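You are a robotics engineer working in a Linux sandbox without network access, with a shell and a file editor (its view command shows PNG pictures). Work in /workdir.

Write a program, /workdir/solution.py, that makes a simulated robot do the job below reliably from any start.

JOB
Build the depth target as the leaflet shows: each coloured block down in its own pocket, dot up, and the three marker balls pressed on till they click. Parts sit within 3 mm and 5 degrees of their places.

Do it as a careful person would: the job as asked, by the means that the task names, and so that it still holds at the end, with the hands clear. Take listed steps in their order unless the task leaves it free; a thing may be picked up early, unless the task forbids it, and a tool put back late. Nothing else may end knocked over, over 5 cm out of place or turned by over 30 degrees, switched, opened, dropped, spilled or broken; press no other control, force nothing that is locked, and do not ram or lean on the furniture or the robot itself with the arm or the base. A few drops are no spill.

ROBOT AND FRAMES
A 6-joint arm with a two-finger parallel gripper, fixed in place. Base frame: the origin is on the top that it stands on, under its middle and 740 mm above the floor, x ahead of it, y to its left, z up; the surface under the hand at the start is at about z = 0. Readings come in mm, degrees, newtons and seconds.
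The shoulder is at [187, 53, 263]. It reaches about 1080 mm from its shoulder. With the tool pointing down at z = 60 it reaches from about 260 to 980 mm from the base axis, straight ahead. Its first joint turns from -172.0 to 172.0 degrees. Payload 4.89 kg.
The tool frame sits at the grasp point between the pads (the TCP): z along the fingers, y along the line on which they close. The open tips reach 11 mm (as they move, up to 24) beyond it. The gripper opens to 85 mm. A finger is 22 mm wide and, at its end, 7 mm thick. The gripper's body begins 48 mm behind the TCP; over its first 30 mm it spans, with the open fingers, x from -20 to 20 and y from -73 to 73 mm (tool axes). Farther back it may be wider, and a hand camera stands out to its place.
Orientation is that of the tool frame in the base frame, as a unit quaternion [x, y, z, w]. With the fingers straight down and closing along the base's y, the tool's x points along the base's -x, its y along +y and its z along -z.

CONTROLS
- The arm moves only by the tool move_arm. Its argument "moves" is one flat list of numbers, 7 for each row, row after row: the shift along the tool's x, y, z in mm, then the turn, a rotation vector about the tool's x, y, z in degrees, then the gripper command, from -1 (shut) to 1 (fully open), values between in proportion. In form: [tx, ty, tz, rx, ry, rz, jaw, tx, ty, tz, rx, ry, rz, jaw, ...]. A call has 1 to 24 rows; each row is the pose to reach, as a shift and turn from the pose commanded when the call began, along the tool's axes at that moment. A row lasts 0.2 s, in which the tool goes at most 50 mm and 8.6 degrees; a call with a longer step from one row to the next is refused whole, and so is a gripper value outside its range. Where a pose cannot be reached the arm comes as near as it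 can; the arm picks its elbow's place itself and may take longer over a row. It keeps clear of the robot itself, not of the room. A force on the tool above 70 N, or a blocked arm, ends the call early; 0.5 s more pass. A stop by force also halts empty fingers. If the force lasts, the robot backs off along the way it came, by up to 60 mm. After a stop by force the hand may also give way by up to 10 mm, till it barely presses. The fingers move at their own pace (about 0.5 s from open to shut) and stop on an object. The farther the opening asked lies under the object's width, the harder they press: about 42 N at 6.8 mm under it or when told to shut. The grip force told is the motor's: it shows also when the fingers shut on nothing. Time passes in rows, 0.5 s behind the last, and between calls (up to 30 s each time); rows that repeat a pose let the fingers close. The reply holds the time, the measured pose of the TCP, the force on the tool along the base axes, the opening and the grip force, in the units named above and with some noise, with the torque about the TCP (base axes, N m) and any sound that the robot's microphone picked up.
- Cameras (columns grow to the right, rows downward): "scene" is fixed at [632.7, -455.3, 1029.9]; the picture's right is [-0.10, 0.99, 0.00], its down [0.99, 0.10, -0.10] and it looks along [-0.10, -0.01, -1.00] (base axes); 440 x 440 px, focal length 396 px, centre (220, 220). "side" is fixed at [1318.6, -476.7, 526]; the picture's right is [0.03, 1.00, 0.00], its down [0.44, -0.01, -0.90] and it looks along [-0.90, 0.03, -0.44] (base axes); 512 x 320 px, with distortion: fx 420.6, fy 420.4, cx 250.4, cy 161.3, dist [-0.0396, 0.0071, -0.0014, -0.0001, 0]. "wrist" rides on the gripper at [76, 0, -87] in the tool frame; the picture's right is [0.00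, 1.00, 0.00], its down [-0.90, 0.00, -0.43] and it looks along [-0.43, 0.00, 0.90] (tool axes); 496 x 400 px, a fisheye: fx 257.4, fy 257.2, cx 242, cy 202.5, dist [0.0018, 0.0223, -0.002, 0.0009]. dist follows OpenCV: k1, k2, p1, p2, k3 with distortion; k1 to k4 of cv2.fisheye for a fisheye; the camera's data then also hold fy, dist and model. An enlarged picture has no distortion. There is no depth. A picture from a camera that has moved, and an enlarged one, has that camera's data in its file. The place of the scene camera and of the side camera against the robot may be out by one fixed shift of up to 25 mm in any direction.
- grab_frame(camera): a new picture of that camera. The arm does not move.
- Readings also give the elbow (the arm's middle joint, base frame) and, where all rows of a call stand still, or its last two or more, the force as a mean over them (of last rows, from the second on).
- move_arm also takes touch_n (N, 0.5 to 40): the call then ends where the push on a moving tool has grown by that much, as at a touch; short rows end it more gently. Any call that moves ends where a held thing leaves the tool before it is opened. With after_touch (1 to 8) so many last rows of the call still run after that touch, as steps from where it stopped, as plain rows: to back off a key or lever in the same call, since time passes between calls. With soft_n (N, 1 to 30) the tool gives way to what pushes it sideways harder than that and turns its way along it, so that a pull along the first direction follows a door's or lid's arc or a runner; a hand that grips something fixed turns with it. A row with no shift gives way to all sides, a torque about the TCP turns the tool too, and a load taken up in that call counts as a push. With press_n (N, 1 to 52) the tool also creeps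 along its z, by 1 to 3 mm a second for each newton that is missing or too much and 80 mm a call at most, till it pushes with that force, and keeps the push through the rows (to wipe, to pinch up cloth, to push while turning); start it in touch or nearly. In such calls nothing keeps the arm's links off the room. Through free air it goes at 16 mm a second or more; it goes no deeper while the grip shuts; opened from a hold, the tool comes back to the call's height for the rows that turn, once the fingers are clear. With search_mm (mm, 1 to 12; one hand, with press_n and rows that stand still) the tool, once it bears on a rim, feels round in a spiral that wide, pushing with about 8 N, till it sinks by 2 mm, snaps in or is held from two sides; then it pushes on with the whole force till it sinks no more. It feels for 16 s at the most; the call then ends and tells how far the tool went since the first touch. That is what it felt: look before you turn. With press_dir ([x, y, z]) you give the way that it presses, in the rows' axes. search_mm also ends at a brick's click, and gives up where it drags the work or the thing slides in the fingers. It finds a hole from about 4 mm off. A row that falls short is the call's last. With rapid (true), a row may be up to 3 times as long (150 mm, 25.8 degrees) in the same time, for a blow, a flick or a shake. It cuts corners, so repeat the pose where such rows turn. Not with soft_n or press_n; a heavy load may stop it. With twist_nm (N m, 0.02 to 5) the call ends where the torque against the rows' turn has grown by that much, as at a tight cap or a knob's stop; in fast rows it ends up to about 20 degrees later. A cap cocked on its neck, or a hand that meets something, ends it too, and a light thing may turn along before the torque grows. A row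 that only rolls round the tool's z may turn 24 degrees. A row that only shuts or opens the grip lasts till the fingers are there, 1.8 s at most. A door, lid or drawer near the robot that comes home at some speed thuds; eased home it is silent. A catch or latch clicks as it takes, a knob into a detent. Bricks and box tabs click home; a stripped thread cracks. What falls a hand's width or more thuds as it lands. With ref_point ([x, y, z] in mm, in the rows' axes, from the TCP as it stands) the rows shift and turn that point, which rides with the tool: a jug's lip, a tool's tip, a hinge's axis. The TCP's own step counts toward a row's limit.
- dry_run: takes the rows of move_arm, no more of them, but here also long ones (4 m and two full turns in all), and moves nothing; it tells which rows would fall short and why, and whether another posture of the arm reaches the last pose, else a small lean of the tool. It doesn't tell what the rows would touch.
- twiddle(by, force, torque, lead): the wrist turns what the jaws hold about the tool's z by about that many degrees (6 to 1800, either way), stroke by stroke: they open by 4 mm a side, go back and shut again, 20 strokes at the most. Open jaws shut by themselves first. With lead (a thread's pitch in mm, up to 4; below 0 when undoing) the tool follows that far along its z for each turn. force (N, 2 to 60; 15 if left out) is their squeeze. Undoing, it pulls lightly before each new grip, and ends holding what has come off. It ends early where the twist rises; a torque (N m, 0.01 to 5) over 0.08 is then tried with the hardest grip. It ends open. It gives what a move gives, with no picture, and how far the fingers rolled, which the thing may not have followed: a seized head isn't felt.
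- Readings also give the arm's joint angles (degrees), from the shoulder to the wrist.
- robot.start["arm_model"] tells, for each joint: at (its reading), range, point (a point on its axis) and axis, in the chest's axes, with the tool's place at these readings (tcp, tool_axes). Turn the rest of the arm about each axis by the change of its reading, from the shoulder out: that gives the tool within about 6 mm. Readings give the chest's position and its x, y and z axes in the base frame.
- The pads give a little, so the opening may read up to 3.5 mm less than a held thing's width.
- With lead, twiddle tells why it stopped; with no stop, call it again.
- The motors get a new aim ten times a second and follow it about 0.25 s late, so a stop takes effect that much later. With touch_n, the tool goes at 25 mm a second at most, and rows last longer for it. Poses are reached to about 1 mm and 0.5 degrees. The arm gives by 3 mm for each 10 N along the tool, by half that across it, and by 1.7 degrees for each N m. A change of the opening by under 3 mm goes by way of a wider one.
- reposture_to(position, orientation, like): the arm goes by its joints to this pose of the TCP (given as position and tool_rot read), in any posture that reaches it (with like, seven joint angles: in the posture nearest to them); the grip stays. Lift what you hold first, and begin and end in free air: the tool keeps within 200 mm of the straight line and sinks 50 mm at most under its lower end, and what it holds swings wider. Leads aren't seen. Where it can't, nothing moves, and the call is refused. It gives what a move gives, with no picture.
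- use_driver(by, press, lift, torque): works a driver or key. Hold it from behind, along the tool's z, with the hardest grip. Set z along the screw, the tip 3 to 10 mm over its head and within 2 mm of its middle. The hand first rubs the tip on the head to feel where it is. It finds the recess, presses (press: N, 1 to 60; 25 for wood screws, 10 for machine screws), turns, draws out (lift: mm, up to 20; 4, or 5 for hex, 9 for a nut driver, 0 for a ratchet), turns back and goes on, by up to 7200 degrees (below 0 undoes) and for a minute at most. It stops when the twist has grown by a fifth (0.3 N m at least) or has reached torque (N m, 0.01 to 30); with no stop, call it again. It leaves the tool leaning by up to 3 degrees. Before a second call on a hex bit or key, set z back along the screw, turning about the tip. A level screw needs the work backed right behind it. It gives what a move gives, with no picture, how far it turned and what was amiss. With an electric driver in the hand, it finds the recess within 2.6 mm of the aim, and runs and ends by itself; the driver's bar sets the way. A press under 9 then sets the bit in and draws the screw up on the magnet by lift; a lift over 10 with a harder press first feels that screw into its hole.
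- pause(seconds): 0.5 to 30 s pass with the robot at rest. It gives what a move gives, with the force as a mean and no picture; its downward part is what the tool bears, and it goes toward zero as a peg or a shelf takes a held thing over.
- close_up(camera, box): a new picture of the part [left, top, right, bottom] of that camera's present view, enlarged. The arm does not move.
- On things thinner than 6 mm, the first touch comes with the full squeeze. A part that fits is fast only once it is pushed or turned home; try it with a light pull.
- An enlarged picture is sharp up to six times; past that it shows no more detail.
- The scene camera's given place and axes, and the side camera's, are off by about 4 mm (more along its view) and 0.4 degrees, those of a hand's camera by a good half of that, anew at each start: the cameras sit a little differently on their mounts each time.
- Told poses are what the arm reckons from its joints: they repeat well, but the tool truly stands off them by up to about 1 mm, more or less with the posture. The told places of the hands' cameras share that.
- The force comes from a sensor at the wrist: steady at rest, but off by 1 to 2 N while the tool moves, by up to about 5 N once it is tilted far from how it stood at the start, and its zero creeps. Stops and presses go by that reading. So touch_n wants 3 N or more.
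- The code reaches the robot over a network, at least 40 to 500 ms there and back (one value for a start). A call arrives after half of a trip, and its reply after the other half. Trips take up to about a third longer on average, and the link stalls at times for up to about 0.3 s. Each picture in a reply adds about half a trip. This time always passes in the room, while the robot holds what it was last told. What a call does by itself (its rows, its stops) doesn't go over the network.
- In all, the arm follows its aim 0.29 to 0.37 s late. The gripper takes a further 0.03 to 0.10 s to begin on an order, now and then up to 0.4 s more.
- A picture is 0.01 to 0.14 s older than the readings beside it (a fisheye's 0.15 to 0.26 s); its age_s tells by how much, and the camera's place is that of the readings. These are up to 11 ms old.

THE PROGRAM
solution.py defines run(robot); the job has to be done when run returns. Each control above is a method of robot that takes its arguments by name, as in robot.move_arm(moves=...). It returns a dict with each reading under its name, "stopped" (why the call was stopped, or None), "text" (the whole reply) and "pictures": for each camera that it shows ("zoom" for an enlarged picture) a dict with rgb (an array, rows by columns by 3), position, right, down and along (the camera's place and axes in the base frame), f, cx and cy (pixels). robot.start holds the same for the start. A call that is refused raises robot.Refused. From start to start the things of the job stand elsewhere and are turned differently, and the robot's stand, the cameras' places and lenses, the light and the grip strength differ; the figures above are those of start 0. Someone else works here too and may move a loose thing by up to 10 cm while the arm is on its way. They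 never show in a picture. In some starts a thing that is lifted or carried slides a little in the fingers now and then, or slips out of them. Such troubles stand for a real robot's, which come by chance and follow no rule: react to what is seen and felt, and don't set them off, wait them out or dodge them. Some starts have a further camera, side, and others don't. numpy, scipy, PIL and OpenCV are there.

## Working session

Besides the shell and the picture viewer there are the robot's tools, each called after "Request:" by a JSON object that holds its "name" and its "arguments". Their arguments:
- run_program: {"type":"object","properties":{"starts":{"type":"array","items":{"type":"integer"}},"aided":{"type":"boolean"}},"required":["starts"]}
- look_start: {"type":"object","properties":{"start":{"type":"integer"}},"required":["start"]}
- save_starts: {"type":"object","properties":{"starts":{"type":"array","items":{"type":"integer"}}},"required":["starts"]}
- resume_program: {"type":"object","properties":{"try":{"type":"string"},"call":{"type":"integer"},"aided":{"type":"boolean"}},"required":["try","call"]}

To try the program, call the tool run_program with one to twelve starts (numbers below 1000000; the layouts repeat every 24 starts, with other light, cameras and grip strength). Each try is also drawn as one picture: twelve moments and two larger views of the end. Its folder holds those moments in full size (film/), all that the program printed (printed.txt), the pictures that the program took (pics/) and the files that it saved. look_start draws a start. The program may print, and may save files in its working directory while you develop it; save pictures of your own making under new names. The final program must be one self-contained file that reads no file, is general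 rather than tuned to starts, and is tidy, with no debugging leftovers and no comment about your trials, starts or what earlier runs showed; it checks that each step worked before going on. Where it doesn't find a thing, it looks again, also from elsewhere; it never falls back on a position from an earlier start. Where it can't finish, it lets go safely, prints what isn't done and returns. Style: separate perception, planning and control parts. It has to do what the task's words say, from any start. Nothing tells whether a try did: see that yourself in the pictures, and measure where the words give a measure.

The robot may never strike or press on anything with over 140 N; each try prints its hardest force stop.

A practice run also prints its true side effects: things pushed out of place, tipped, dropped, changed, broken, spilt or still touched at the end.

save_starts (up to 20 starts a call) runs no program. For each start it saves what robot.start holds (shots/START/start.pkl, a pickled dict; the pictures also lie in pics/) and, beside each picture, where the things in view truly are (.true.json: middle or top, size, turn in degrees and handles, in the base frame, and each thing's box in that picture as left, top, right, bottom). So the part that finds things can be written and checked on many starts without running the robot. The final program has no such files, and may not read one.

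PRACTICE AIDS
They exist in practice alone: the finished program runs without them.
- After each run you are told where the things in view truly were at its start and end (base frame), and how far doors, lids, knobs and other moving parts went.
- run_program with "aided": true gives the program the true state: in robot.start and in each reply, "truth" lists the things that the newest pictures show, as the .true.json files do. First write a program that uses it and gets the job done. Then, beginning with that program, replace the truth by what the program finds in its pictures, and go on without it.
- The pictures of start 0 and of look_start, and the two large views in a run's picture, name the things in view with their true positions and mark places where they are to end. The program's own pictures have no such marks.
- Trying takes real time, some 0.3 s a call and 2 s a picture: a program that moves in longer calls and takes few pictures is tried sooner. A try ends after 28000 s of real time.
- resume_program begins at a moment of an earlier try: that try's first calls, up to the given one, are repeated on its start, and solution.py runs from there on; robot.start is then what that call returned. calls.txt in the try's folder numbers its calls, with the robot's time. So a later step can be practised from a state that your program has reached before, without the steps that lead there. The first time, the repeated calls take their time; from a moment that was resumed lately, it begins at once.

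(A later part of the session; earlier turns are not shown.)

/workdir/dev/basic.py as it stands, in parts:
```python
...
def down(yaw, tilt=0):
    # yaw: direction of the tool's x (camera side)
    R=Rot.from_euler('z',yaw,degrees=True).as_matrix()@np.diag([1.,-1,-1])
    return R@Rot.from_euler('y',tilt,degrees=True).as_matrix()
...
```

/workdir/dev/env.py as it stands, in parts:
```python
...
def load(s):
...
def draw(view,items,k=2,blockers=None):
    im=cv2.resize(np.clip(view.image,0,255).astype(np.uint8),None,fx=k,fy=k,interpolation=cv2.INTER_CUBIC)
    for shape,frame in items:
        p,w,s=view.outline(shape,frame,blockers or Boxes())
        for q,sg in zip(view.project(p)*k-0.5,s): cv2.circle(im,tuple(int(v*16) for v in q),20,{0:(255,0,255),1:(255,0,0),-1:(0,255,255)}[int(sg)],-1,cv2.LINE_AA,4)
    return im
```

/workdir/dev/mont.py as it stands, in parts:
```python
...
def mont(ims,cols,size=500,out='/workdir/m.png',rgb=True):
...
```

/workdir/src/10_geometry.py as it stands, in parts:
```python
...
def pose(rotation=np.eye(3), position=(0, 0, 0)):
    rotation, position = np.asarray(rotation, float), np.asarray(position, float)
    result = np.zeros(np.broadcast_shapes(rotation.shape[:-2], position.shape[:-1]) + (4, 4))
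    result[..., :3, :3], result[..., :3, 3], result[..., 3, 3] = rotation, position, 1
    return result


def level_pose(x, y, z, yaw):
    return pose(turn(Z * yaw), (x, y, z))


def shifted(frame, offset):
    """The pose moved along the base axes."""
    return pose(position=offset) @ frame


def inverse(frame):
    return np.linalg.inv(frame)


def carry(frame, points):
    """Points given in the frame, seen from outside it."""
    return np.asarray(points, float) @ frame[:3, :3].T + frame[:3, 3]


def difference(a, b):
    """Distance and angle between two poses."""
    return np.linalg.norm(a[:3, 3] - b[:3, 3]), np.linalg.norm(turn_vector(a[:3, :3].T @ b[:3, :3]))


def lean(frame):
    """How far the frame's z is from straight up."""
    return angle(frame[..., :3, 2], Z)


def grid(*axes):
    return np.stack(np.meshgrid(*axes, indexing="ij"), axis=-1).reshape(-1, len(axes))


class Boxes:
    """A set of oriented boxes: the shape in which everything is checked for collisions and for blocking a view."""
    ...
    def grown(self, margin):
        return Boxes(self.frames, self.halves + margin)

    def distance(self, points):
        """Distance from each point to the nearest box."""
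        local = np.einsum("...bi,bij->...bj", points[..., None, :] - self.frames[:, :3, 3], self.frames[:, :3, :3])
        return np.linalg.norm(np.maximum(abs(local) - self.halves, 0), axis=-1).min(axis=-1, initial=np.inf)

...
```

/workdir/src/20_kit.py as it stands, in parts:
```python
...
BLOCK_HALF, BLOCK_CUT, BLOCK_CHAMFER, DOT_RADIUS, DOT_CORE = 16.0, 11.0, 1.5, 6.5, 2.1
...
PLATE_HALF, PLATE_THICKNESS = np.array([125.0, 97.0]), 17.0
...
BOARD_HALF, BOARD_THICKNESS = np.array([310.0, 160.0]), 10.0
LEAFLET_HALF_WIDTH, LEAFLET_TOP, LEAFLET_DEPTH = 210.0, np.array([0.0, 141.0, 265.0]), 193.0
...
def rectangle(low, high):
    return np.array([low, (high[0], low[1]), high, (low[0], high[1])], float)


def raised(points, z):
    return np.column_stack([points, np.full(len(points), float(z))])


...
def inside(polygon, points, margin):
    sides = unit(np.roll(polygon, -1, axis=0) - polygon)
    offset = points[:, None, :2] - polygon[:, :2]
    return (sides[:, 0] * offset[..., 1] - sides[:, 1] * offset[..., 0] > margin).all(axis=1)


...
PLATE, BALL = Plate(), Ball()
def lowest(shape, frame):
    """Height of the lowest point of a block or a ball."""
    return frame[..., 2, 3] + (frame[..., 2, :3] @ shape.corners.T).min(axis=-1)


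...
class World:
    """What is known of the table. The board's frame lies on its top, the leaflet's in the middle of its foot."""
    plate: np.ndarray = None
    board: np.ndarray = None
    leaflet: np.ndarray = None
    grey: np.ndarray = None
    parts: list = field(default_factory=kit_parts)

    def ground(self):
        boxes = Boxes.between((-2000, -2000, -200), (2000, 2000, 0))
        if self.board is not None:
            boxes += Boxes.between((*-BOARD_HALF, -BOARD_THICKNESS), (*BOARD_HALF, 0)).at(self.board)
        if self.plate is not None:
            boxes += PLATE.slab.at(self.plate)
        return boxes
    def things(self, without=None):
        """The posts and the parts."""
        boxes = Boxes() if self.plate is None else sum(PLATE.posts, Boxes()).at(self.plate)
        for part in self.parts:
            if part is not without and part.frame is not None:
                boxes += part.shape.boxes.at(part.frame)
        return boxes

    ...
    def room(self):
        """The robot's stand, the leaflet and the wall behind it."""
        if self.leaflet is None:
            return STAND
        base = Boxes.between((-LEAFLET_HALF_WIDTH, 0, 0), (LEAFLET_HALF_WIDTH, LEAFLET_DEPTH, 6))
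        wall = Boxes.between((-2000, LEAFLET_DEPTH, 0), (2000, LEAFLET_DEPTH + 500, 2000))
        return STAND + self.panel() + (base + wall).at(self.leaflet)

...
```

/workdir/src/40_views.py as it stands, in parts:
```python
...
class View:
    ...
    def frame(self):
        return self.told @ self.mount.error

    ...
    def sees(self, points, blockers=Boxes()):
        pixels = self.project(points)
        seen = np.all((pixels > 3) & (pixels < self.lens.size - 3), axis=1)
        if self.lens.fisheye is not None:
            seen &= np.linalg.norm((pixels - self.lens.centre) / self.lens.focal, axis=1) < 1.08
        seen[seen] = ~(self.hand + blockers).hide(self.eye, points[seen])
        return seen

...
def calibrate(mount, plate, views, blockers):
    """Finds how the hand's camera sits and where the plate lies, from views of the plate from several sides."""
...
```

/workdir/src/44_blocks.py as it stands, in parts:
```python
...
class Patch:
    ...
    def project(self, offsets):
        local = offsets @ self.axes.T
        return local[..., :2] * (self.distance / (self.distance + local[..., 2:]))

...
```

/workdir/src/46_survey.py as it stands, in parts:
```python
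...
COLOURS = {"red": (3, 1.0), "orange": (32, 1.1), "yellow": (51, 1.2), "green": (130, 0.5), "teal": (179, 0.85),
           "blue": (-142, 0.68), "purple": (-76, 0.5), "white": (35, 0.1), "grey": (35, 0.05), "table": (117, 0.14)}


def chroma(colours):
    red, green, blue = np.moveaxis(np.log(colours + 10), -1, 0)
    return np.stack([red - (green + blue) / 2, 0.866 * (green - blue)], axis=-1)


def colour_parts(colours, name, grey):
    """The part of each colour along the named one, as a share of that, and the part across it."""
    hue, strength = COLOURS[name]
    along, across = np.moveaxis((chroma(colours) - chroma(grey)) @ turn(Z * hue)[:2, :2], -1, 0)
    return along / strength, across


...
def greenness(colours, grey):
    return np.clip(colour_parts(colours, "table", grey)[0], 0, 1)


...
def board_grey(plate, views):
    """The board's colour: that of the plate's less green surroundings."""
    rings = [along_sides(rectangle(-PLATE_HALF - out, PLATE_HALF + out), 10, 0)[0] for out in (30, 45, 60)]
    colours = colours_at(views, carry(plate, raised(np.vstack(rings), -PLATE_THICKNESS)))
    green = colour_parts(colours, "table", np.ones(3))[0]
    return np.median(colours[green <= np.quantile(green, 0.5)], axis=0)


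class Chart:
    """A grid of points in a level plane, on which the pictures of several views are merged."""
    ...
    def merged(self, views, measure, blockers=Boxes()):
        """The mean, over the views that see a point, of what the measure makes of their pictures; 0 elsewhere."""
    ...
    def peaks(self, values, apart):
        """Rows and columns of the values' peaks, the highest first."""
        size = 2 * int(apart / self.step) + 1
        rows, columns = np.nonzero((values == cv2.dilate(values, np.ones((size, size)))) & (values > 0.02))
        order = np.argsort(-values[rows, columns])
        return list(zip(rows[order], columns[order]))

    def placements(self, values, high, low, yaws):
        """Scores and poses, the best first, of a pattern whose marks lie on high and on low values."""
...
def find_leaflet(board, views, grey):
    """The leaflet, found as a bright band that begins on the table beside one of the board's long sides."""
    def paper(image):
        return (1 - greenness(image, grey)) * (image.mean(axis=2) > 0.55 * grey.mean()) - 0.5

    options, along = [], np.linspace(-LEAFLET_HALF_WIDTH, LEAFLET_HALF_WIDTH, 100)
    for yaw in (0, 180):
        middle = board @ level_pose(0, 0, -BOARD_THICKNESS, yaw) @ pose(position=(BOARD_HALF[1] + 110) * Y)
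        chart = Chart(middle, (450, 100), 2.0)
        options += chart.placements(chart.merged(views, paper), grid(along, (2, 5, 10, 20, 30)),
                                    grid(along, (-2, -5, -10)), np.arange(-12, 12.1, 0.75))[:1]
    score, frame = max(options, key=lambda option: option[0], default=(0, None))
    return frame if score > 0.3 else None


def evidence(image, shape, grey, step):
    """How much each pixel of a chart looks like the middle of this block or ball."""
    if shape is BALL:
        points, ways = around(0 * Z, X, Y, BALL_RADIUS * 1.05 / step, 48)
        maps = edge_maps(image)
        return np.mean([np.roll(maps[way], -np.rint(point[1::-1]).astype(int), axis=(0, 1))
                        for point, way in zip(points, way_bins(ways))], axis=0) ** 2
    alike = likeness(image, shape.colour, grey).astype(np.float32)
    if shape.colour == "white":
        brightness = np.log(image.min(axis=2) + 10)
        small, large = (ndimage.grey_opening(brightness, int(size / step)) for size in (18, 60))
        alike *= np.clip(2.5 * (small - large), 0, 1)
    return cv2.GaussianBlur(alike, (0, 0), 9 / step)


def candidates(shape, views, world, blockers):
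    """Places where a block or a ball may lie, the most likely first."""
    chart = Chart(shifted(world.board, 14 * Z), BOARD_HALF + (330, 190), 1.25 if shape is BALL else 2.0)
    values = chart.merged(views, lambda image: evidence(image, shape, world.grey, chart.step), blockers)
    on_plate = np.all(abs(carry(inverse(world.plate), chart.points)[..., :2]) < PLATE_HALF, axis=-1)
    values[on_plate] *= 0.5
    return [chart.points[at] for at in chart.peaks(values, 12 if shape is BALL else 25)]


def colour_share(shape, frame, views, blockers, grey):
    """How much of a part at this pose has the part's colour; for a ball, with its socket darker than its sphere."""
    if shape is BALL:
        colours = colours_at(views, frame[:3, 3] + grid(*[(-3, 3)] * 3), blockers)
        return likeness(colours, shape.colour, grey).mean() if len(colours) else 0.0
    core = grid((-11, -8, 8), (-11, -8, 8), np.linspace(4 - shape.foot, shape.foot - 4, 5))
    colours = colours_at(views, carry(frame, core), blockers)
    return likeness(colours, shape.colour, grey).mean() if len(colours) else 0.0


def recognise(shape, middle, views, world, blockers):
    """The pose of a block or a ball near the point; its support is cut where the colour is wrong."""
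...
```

```bash
cd /workdir && cat > dev/t_surv.py <<'E'
exec(open('dev/env.py').read())
def truthframe(t): return np.array(t['centre'])
for s in map(int,sys.argv[1:]):
    d=load(s); W=World(); W.plate=calibrate(d['mount'],d['plate'],d['by']('plate'),Boxes()).frame; V=d['by']('survey'); tr=d['truth']
    W.grey=board_grey(W.plate,V); W.board=level_pose(*tr['target kit board']['centre'][:2],10,tr['target kit board']['yaw']); t=tr['leaflet']; W.leaflet=level_pose(*t['centre'][:2],0,t['yaw'])@pose(position=(0,-96.5,0))
    o='%d:'%s; t0=time.time()
    for p in W.parts[:9]:
        bl=W.things(p).grown(2)+W.room(); C=candidates(p.shape,V,W,bl)
        if p.is_ball:
            T=[np.array(t['centre']) for k,t in tr.items() if k.startswith('ball')]; o+='\n   balls'
            for c in C[:7]:
                f=recognise(BALL,c,V,W,bl); e=min(np.linalg.norm(carry(f.frame,-4.5*Z)-t) for t in T); o+=' [%.2f e%.0f l%d]'%(f.support,e,lean(f.frame))
        else:
            t=tr[p.name]; k=int(np.argmin([np.linalg.norm((c-t['centre'])[:2]) for c in C])); f=recognise(p.shape,C[k],V,W,bl); p.frame=f.frame
            others=[recognise(p.shape,c,V,W,bl).support for j,c in enumerate(C[:2]) if j!=k]
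            e=np.linalg.norm(f.frame[:3,3]-t['centre']); dl=lean(f.frame)-t['tilt']
            o+=' %s#%d %.2f/%.2f%s'%(p.name[0],k,f.support,max(others,default=0),' E%.0f,%.0f'%(e,dl) if e>3 or abs(dl)>4 else '')
    print(o,'%.0fs'%(time.time()-t0),flush=True)
E
python dev/t_surv.py 0 2 4 6 11 14 > /tmp/a & python dev/t_surv.py 17 19 20 22 23 > /tmp/b; wait; cat /tmp/a /tmp/b
cat > /tmp/v.py <<'E'
exec(open('dev/env.py').read())
d=load(23); mont([e['pic']['rgb'] for e in d['log']][1:7],3,450)
E
python /tmp/v.py
```

```text
0: r#0 0.91/0.00 w#3 0.74/0.67 E3,1 y#0 0.79/0.00 b#2 0.73/0.50 p#0 0.37/0.00 E20,66 g#0 0.87/0.00 t#0 0.74/0.00 o#0 0.96/0.00
   balls [0.67 e2 l84] [0.51 e1 l8] [0.69 e1 l2] [0.51 e110 l115] [0.63 e108 l80] [0.59 e101 l71] [0.42 e123 l77] 18s
2: r#0 0.90/0.00 w#1 0.82/0.41 y#0 0.85/0.00 b#2 0.86/0.51 p#0 0.81/0.00 g#0 0.88/0.00 t#0 0.75/0.00 o#0 0.75/0.15
   balls [0.73 e1 l1] [0.67 e2 l6] [0.61 e10 l69] [0.56 e26 l117] [0.50 e79 l99] [0.61 e7 l64] [0.56 e41 l101] 19s
4: r#0 0.83/0.00 w#0 0.88/0.57 y#0 0.91/0.00 b#4 0.88/0.44 p#0 0.82/0.00 g#0 0.92/0.00 t#0 0.81/0.00 o#0 0.90/0.00
   balls [0.76 e2 l92] [0.69 e1 l1] [0.76 e1 l0] [0.50 e166 l97] [0.55 e151 l107] [0.52 e167 l125] [0.59 e175 l73] 16s
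6: r#0 0.84/0.00 w#7 0.41/0.88 E36,86 y#0 0.86/0.00 b#2 0.85/0.57 p#0 0.86/0.00 g#0 0.87/0.00 t#0 0.90/0.00 o#0 0.91/0.00 E3,1
   balls [0.73 e4 l2] [0.64 e3 l3] [0.52 e131 l108] [0.67 e3 l78] [0.55 e145 l93] [0.51 e153 l89] [0.46 e215 l51] 18s
11: r#0 0.98/0.00 w#6 0.76/0.39 E4,0 y#0 0.91/0.00 b#1 0.94/0.31 p#0 0.89/0.00 g#0 0.86/0.00 t#0 0.85/0.00 o#0 0.73/0.18
   balls [0.71 e1 l1] [0.85 e3 l0] [0.69 e3 l15] [0.60 e280 l37] [0.41 e264 l59] [0.57 e276 l92] [0.60 e275 l48] 18s
14: r#0 0.98/0.00 w#6 0.87/0.47 y#0 0.79/0.00 b#0 0.89/0.20 p#0 0.78/0.00 E1,7 g#0 0.85/0.00 t#0 0.86/0.00 o#0 0.86/0.01
   balls [0.66 e7 l4] [0.73 e3 l2] [0.81 e2 l4] [0.61 e41 l79] [0.52 e92 l107] [0.55 e51 l120] [0.53 e77 l73] 12s
17: r#0 0.89/0.00 w#7 0.44/0.66 E70,73 y#0 0.84/0.00 E3,0 b#2 0.78/0.55 p#0 0.85/0.00 E3,-1 g#0 0.79/0.00 E3,0 t#0 0.91/0.00 E3,1 o#0 0.82/0.00 E3,0
   balls [0.71 e2 l5] [0.70 e4 l0] [0.69 e2 l89] [0.49 e87 l67] [0.52 e85 l51] [0.31 e160 l61] [0.45 e235 l99] 16s
19: r#0 0.88/0.00 w#4 0.84/0.41 y#0 0.88/0.00 b#2 0.83/0.34 p#0 0.90/0.00 g#0 0.79/0.00 t#0 0.83/0.00 o#0 0.86/0.14
   balls [0.75 e2 l0] [0.86 e1 l75] [0.65 e9 l6] [0.65 e13 l6] [0.66 e16 l6] [0.57 e70 l104] [0.56 e41 l123] 20s
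20: r#0 0.94/0.00 w#3 0.82/0.63 y#0 0.84/0.00 b#0 0.81/0.00 p#0 0.92/0.00 E6,2 g#0 0.86/0.00 t#0 0.87/0.00 o#0 0.91/0.00 E6,0
   balls [0.90 e8 l1] [0.81 e2 l16] [0.86 e7 l2] [0.85 e8 l1] [0.43 e92 l132] [0.50 e63 l98] [0.59 e57 l96] 16s
22: r#0 0.97/0.00 w#4 0.95/0.69 E1,-4 y#0 0.92/0.02 b#1 0.92/0.84 p#0 0.93/0.00 g#0 0.89/0.00 t#0 0.82/0.00 o#0 0.87/0.57
   balls [0.65 e3 l2] [0.74 e6 l5] [0.56 e2 l3] [0.00 e96 l83] [0.44 e85 l92] [0.49 e87 l87] [0.38 e237 l78] 18s
23: r#0 0.89/0.00 w#5 0.87/0.65 y#0 0.95/0.00 b#3 0.90/0.52 p#0 0.90/0.00 g#0 0.87/0.00 t#0 0.79/0.00 o#0 0.88/0.03
   balls [0.84 e6 l1] [0.79 e3 l1] [0.79 e3 l1] [0.50 e161 l116] [0.49 e160 l114] [0.54 e165 l36] [0.51 e157 l85] 18s
```

View /workdir/m.png

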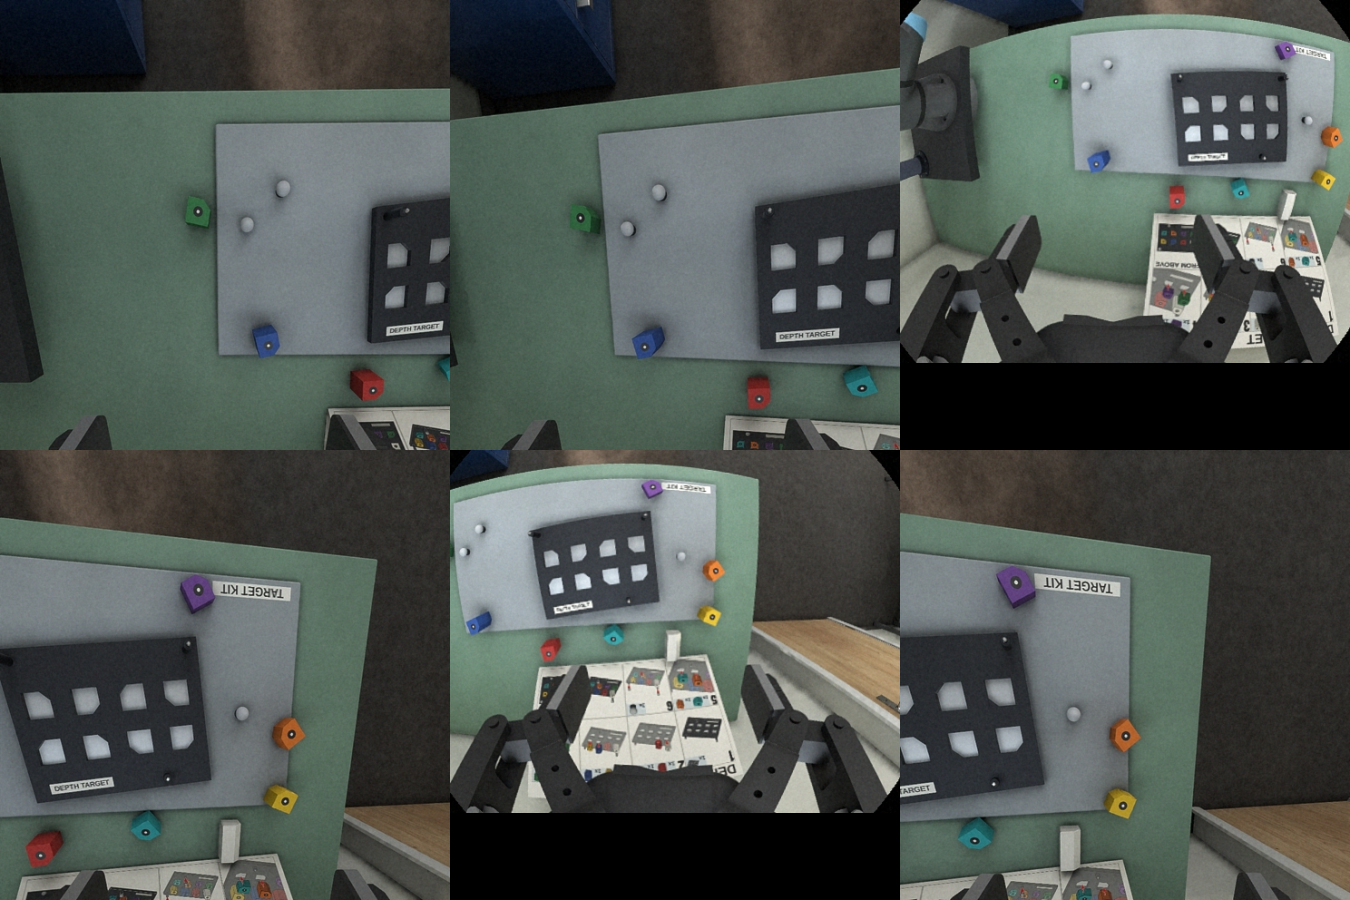

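```bash
cd /workdir && python - <<'E'
s=open('/workdir/src/46_survey.py').read()
a=s.index('    options, along = [], np.linspace(-LEAF'); b=s.index('def evidence(')
s=s[:a]+'''    options, along = [], np.linspace(-LEAFLET_HALF_WIDTH, LEAFLET_HALF_WIDTH, 100)
    for yaw in (0, 180):
        middle = board @ level_pose(0, 0, -BOARD_THICKNESS, yaw) @ pose(position=(BOARD_HALF[1] + 100) * Y)
        chart = Chart(middle, (450, 110), 2.0)
        found = chart.placements(chart.merged(views, paper), grid(along, (2, 4, 7, 14)), grid(along, (-2, -5, -10)),
                                 np.arange(-12, 12.1, 0.75))
        options += [option for option in found if np.all(abs(carry(inverse(middle), option[1][:3, 3])) < (220, 80, 1))]
    score, frame = max(options, key=lambda option: option[0], default=(0, None))
    return frame if score > 0.3 else None


def find_table(board, views, grey):
    """The corners of the table's top, as far as it is seen: the hull of the board and the green around it."""
    def green(image):
        along, across = colour_parts(image, "table", grey)
        return (along > 0.5) & (abs(across) < 0.2) & (image.mean(axis=2) > 0.35 * grey.mean())

    chart = Chart(shifted(board, -BOARD_THICKNESS * Z), BOARD_HALF + (500, 350), 4.0)
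    cloth = ndimage.binary_opening(chart.merged(views, green) > 0.6, np.ones((4, 4)))
    points = np.vstack([chart.points[cloth], carry(board, raised(rectangle(-BOARD_HALF, BOARD_HALF), 0))])
    return cv2.approxPolyDP(cv2.convexHull(points[:, :2].astype(np.float32)), 3, True)[:, 0].astype(float)


'''+s[b:]
a=s.index('def candidates('); b=s.index('def colour_share(')
s=s[:a]+'''def candidates(shape, views, world, blockers, near=None):
    """Places on the table, or around a given point, where a block or a ball may lie; the most likely first."""
    frame, half = (world.board, BOARD_HALF + (330, 190)) if near is None else (pose(position=near), (130, 130))
    # Of the white block only the top stands out, so it is sought where that lies when it stands and when it is down.
    levels = ((2 * shape.foot + 5, shape.foot), (34, BLOCK_HALF)) if shape.colour == "white" else ((24, 0),)
    found = []
    for level, depth in levels:
        chart = Chart(shifted(frame, (level - frame[2, 3]) * Z), half, 1.25 if shape is BALL else 2.0)
        values = chart.merged(views, lambda image: evidence(image, shape, world.grey, chart.step), blockers)
        for at in chart.peaks(values, 12 if shape is BALL else 25):
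            point = chart.points[at] - depth * Z
            if inside(world.table, point[None], -30)[0]:
                on_plate = np.all(abs(carry(inverse(world.plate), point)[:2]) < PLATE_HALF)
                found.append((values[at] * (0.2 if on_plate else 1), point + on_plate * PLATE_THICKNESS * Z))
    return [point for _, point in sorted(found, key=lambda item: -item[0])]


'''+s[b:]
open('/workdir/src/46_survey.py','w').write(s)
s=open('/workdir/src/20_kit.py').read()
s=s.replace("    grey: np.ndarray = None\n","    table: np.ndarray = None\n    grey: np.ndarray = None\n"); open('/workdir/src/20_kit.py','w').write(s)
s=open('dev/t_surv.py').read()
s=s.replace("    o='%d:'%s;","    W.table=find_table(W.board,V+d['by']('wide'),W.grey); l=find_leaflet(W.board,V+d['by']('wide'),W.grey); q=carry(inverse(W.board),raised(W.table,0))\n    o='%d: table %s %s leaf %.0f\\n  '%(s,q.min(0)[:2].round(),q.max(0)[:2].round(),difference(l,W.leaflet)[0]);")
s=s.replace("k=int(np.argmin([np.linalg.norm((c-t['centre'])[:2]) for c in C])); f=recognise(p.shape,C[k],V,W,bl); p.frame=f.frame","F=[recognise(p.shape,c,V,W,bl) for c in C[:3]]; k=int(np.argmax([f.support for f in F])); f=F[k]; p.frame=f.frame")
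s=s.replace("others=[recognise(p.shape,c,V,W,bl).support for j,c in enumerate(C[:2]) if j!=k]","others=[g.support for g in F if difference(g.frame,f.frame)[0]>8]").replace("C[:7]","C[:5]")
open('dev/t_surv.py','w').write(s)
E
python dev/t_surv.py 0 2 4 6 11 14 > /tmp/a & python dev/t_surv.py 17 19 20 22 23 > /tmp/b; wait; cat /tmp/a /tmp/b
```

```text
0: table [-450. -226.] [806. 418.] leaf 1
   r#0 0.91/0.00 w#1 0.59/0.00 E492,121 y#0 0.79/0.00 b#1 0.73/0.35 p#0 0.37/0.00 E20,66 g#0 0.87/0.00 t#0 0.74/0.00 o#0 0.96/0.00
   balls [0.67 e2 l84] [0.51 e1 l8] [0.69 e1 l2] [0.51 e110 l115] [0.63 e108 l80] 15s
2: table [-426. -202.] [806. 370.] leaf 3
   r#0 0.90/0.00 w#0 0.42/0.39 E394,15 y#0 0.85/0.00 b#0 0.86/0.00 p#0 0.81/0.00 g#0 0.88/0.00 t#0 0.75/0.00 o#0 0.75/0.00
   balls [0.73 e1 l1] [0.67 e2 l6] [0.61 e10 l69] [0.56 e26 l117] [0.50 e79 l99] 17s
4: table [-442. -210.] [806. 426.] leaf 3
   r#0 0.83/0.00 w#1 0.88/0.76 y#0 0.91/0.00 b#1 0.88/0.36 p#0 0.82/0.00 g#0 0.92/0.00 t#0 0.81/0.00 o#0 0.90/0.00
   balls [0.76 e2 l92] [0.69 e1 l1] [0.76 e1 l0] [0.50 e166 l97] [0.55 e151 l107] 19s
6: table [-430. -198.] [806. 426.] leaf 4
   r#0 0.84/0.00 w#1 0.82/0.00 E313,84 y#0 0.86/0.00 b#0 0.85/0.00 p#0 0.86/0.00 g#0 0.87/0.00 t#0 0.90/0.00 o#0 0.91/0.00 E3,1
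   balls [0.73 e4 l2] [0.64 e3 l3] [0.52 e131 l108] [0.67 e3 l78] [0.55 e145 l93] 15s
11: table [-426. -202.] [806. 326.] leaf 4
   r#0 0.98/0.00 w#1 0.43/0.36 E102,127 y#0 0.91/0.00 b#0 0.94/0.00 p#0 0.89/0.00 g#0 0.86/0.00 t#0 0.85/0.00 o#0 0.73/0.00
   balls [0.71 e1 l1] [0.85 e3 l0] [0.69 e3 l15] [0.60 e280 l37] [0.41 e264 l59] 15s
14: table [-418. -262.] [806. 426.] leaf 4
   r#0 0.98/0.00 w#0 0.48/0.43 E259,106 y#0 0.79/0.00 b#0 0.89/0.58 p#0 0.78/0.00 E1,7 g#0 0.85/0.00 t#0 0.86/0.00 o#0 0.86/0.00
   balls [0.66 e7 l4] [0.73 e3 l2] [0.81 e2 l4] [0.61 e41 l79] [0.52 e92 l107] 12s
17: table [-430. -214.] [806. 402.] leaf 5
   r#0 0.89/0.00 w#2 0.54/0.40 E405,97 y#0 0.84/0.00 E3,0 b#0 0.78/0.52 p#0 0.85/0.00 E3,-1 g#0 0.79/0.00 E3,0 t#0 0.91/0.00 E3,1 o#0 0.82/0.00 E3,0
   balls [0.71 e2 l5] [0.70 e4 l0] [0.69 e2 l89] [0.49 e87 l67] [0.52 e85 l51] 16s
19: table [-430. -202.] [806. 430.] leaf 2
   r#0 0.88/0.00 w#1 0.71/0.41 E427,98 y#0 0.88/0.00 b#0 0.83/0.00 p#0 0.90/0.00 g#0 0.79/0.00 t#0 0.83/0.00 o#0 0.86/0.00
   balls [0.75 e2 l0] [0.86 e1 l75] [0.65 e9 l6] [0.65 e13 l6] [0.66 e16 l6] 15s
20: table [-426. -202.] [806. 498.] leaf 0
   r#0 0.94/0.00 w#1 0.73/0.62 E101,-20 y#0 0.84/0.00 b#0 0.81/0.00 p#0 0.92/0.00 E6,2 g#0 0.86/0.00 t#0 0.87/0.00 o#0 0.91/0.00 E6,0
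   balls [0.90 e8 l1] [0.81 e2 l16] [0.86 e7 l2] [0.85 e8 l1] [0.43 e92 l132] 16s
22: table [-426. -198.] [806. 442.] leaf 3
   r#0 0.97/0.00 w#2 0.51/0.22 E514,28 y#0 0.92/0.00 b#0 0.92/0.46 p#0 0.93/0.00 g#0 0.89/0.00 t#0 0.82/0.00 o#0 0.87/0.00
   balls [0.65 e3 l2] [0.74 e6 l5] [0.56 e2 l3] [0.00 e96 l83] [0.44 e85 l92] 16s
23: table [-430. -202.] [806. 502.] leaf 4
   r#0 0.89/0.00 w#0 0.70/0.64 E143,29 y#0 0.95/0.00 b#0 0.90/0.00 p#0 0.90/0.00 g#0 0.87/0.00 t#0 0.79/0.00 o#0 0.88/0.00
   balls [0.84 e6 l1] [0.79 e3 l1] [0.79 e3 l1] [0.50 e161 l116] [0.49 e160 l114] 17s
```

```bash
cd /workdir && cat > /tmp/v.py <<'E'
exec(open('dev/env.py').read())
ims=[]
for s in (0,2,6,11,17,20):
    d=load(s); W=World(); W.plate=calibrate(d['mount'],d['plate'],d['by']('plate'),Boxes()).frame; V=d['by']('survey'); tr=d['truth']
    W.grey=board_grey(W.plate,V); W.board=level_pose(*tr['target kit board']['centre'][:2],10,tr['target kit board']['yaw']); t=tr['leaflet']; W.leaflet=level_pose(*t['centre'][:2],0,t['yaw'])@pose(position=(0,-96.5,0))
    ch=Chart(shifted(W.board,Z*(61 if tr['white block']['tilt']==0 else 24)),BOARD_HALF+(200,130),2.0); sh=W.parts[1].shape
    ev=ch.merged(V,lambda im:evidence(im,sh,W.grey,2.0),W.room()); g=np.dstack([ch.merged(V,lambda im:im[...,k],W.room()) for k in range(3)])
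    ims.append(np.hstack([g.astype(np.uint8),np.dstack([np.clip(ev*400,0,255).astype(np.uint8)]*3)]))
cv2.imwrite('m.png',np.vstack(ims)[...,::-1])
E
python /tmp/v.py
```

```text
(no output)
```

View /workdir/m.png

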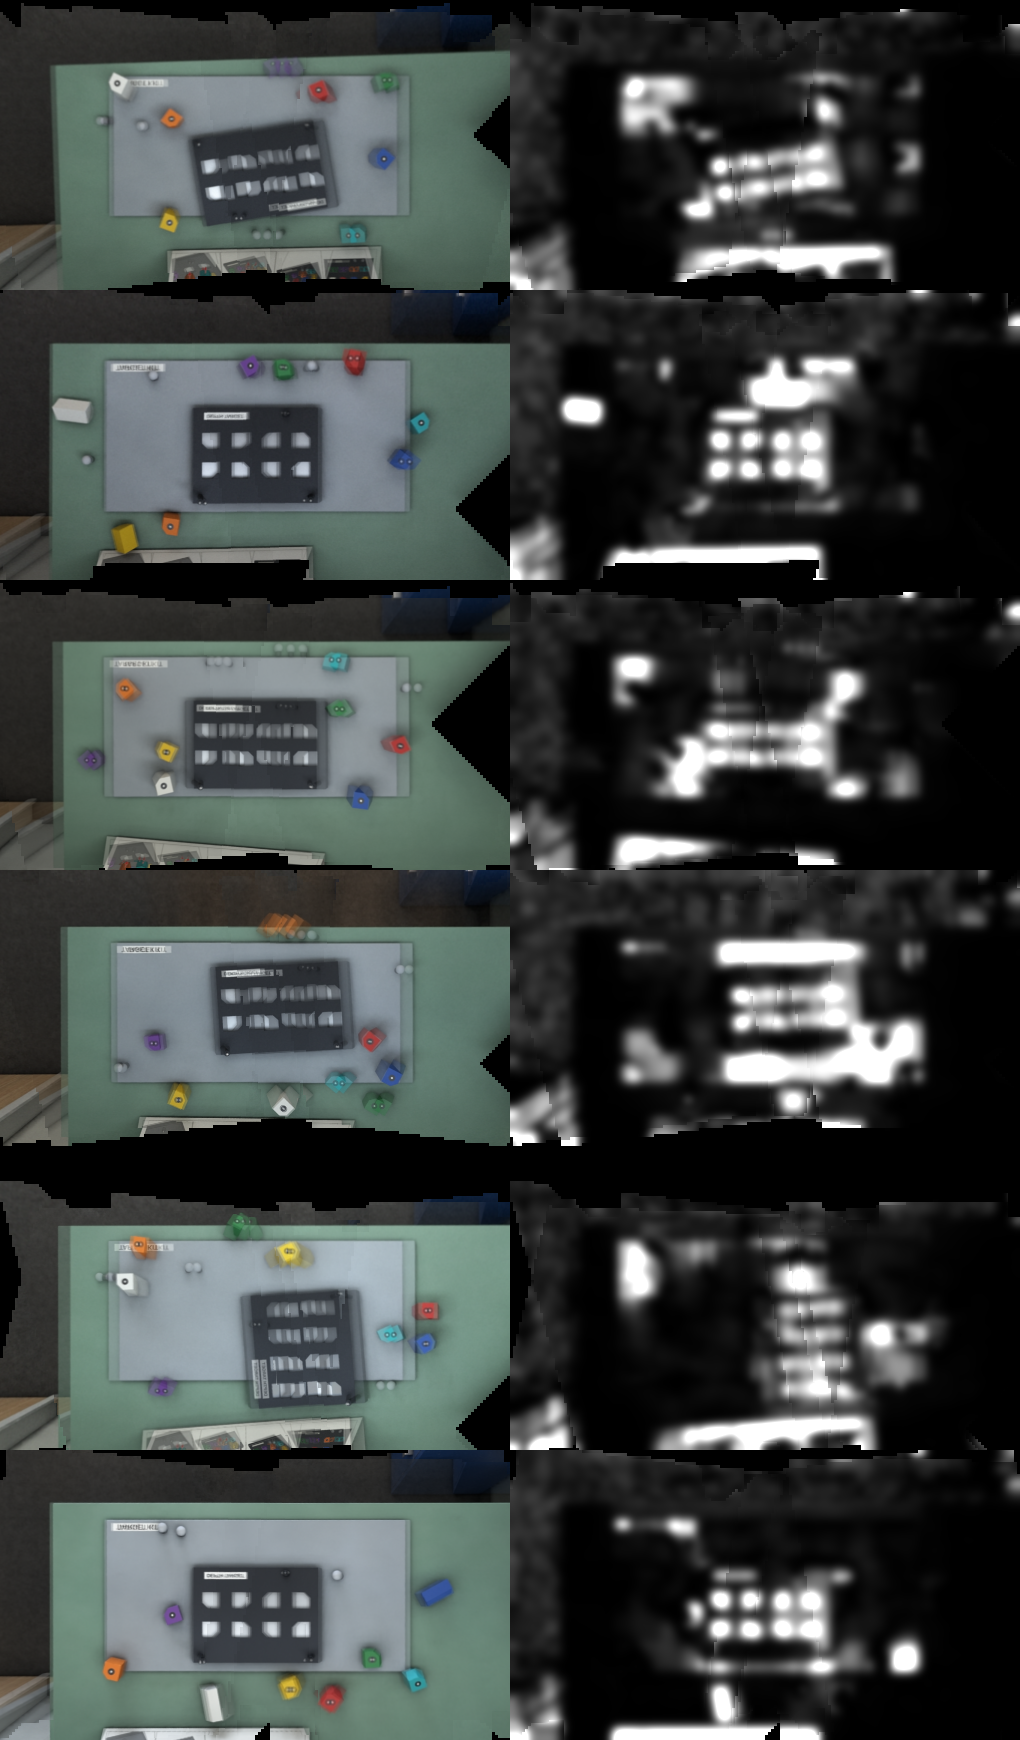

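```bash
cd /workdir && python - <<'E'
s=open('/workdir/src/46_survey.py').read()
a=s.index('        brightness = np.log(image.min(axis=2) + 10)'); b=s.index('    return cv2.GaussianBlur(alike, (0, 0), 9 / step)')
s=s[:a]+'''        green = greenness(image, grey)
        brightness = np.log((image[..., 0] + 10) / (grey[0] + 10)) + TABLE_DARKNESS * green
        ground = (brightness > -0.6) & (np.linalg.norm(chroma(image) - chroma(grey), axis=2) < 0.3)
        total, weight = (cv2.GaussianBlur(np.float32(v), (0, 0), 40 / step) for v in (ground * brightness, ground))
        alike *= np.clip((brightness - total / (weight + 0.01) - 0.1) / 0.25, 0, 1) * (1 - green)
'''+s[b:]
s=s.replace('''"table": (117, 0.14)}
''','''"table": (117, 0.14)}
TABLE_DARKNESS = 0.3
''')
s=s.replace("if inside(world.table, point[None], -30)[0]:","if inside(world.table, point[None], -30)[0] and world.room().distance(point * (1, 1, 0)) > 8:")
open('/workdir/src/46_survey.py','w').write(s)
s=open('dev/t_surv.py').read()
s=s.replace("for p in W.parts[:9]:","for p in [W.parts[k] for k in (0,2,3,4,5,6,7,1,8)]:").replace("for c in C[:3]]","for c in C[:4 if 'white' in p.name else 1]]").replace("C[:5]","C[:0]")
open('dev/t_surv.py','w').write(s)
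E
python dev/t_surv.py 0 2 4 6 11 14 > /tmp/a & python dev/t_surv.py 17 19 20 22 23 > /tmp/b; wait; cat /tmp/a /tmp/b | grep r#
```

```text
   r#0 0.91/0.00 y#0 0.79/0.00 b#0 0.35/0.00 E323,85 p#0 0.37/0.00 E20,66 g#0 0.87/0.00 t#0 0.74/0.00 o#0 0.96/0.00 w#1 0.74/0.54 E3,1
   r#0 0.90/0.00 y#0 0.85/0.00 b#0 0.86/0.00 p#0 0.81/0.00 g#0 0.88/0.00 t#0 0.75/0.00 o#0 0.75/0.00 w#1 0.82/0.59 E1,-4
   r#0 0.83/0.00 y#0 0.91/0.00 b#0 0.36/0.00 E495,102 p#0 0.82/0.00 g#0 0.92/0.00 t#0 0.81/0.00 o#0 0.90/0.00 w#0 0.88/0.70
   r#0 0.84/0.00 y#0 0.86/0.00 b#0 0.85/0.00 p#0 0.86/0.00 g#0 0.87/0.00 t#0 0.90/0.00 o#0 0.91/0.00 E3,1 w#1 0.73/0.50
   r#0 0.98/0.00 y#0 0.91/0.00 b#0 0.94/0.00 p#0 0.89/0.00 g#0 0.86/0.00 t#0 0.85/0.00 o#0 0.73/0.00 w#2 0.85/0.75 E102,75
   r#0 0.98/0.00 y#0 0.79/0.00 b#0 0.89/0.00 p#0 0.78/0.00 E1,7 g#0 0.85/0.00 t#0 0.86/0.00 o#0 0.86/0.00 w#2 0.87/0.60
   r#0 0.89/0.00 y#0 0.84/0.00 E3,0 b#0 0.78/0.00 p#0 0.85/0.00 E3,-1 g#0 0.79/0.00 E3,0 t#0 0.91/0.00 E3,1 o#0 0.82/0.00 E3,0 w#1 0.77/0.48
   r#0 0.88/0.00 y#0 0.88/0.00 b#0 0.83/0.00 p#0 0.90/0.00 g#0 0.79/0.00 t#0 0.83/0.00 o#0 0.86/0.00 w#1 0.84/0.72
   r#0 0.94/0.00 y#0 0.84/0.00 b#0 0.81/0.00 p#0 0.92/0.00 E6,2 g#0 0.86/0.00 t#0 0.87/0.00 o#0 0.91/0.00 E6,0 w#2 0.82/0.73
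   r#0 0.97/0.00 y#0 0.92/0.00 b#0 0.92/0.00 p#0 0.93/0.00 g#0 0.89/0.00 t#0 0.82/0.00 o#0 0.87/0.00 w#1 0.95/0.44 E1,-4
   r#0 0.89/0.00 y#0 0.95/0.00 b#0 0.90/0.00 p#0 0.90/0.00 g#0 0.87/0.00 t#0 0.79/0.00 o#0 0.88/0.00 w#0 0.87/0.59
```

```bash
cd /workdir && cat > /tmp/v.py <<'E'
exec(open('dev/env.py').read())
ims=[]
for s in (11,19,20,14):
    d=load(s); W=World(); W.plate=calibrate(d['mount'],d['plate'],d['by']('plate'),Boxes()).frame; V=d['by']('survey'); tr=d['truth']
    W.grey=board_grey(W.plate,V); W.board=level_pose(*tr['target kit board']['centre'][:2],10,tr['target kit board']['yaw']); t=tr['leaflet']; W.leaflet=level_pose(*t['centre'][:2],0,t['yaw'])@pose(position=(0,-96.5,0))
    W.table=find_table(W.board,V+d['by']('wide'),W.grey)
    for p in W.parts[:8]:
        if 'white' not in p.name: t=tr[p.name]; p.frame=level_pose(*t['centre'],t['yaw'])
    p=W.parts[1]; bl=W.things(p).grown(2)+W.room()
    for c in candidates(p.shape,V,W,bl)[:5]:
        f=recognise(p.shape,c,V,W,bl); v=max(V,key=lambda v:v.sees(c+grid([-40,0,40],[-40,0,40],[0])).sum()); u=(v.project(c)*3).astype(int).clip(150,1488-150)
        im=draw(v,[(p.shape,f.frame)],3,bl)[u[1]-150:u[1]+150,u[0]-150:u[0]+150].copy(); cv2.putText(im,'%.2f n%d z%.0f'%(f.support,f.count,lowest(p.shape,f.frame)),(5,20),0,0.7,(255,255,0),2); ims.append(im)
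mont(ims,5,260)
E
python /tmp/v.py
```

```text
(no output)
```

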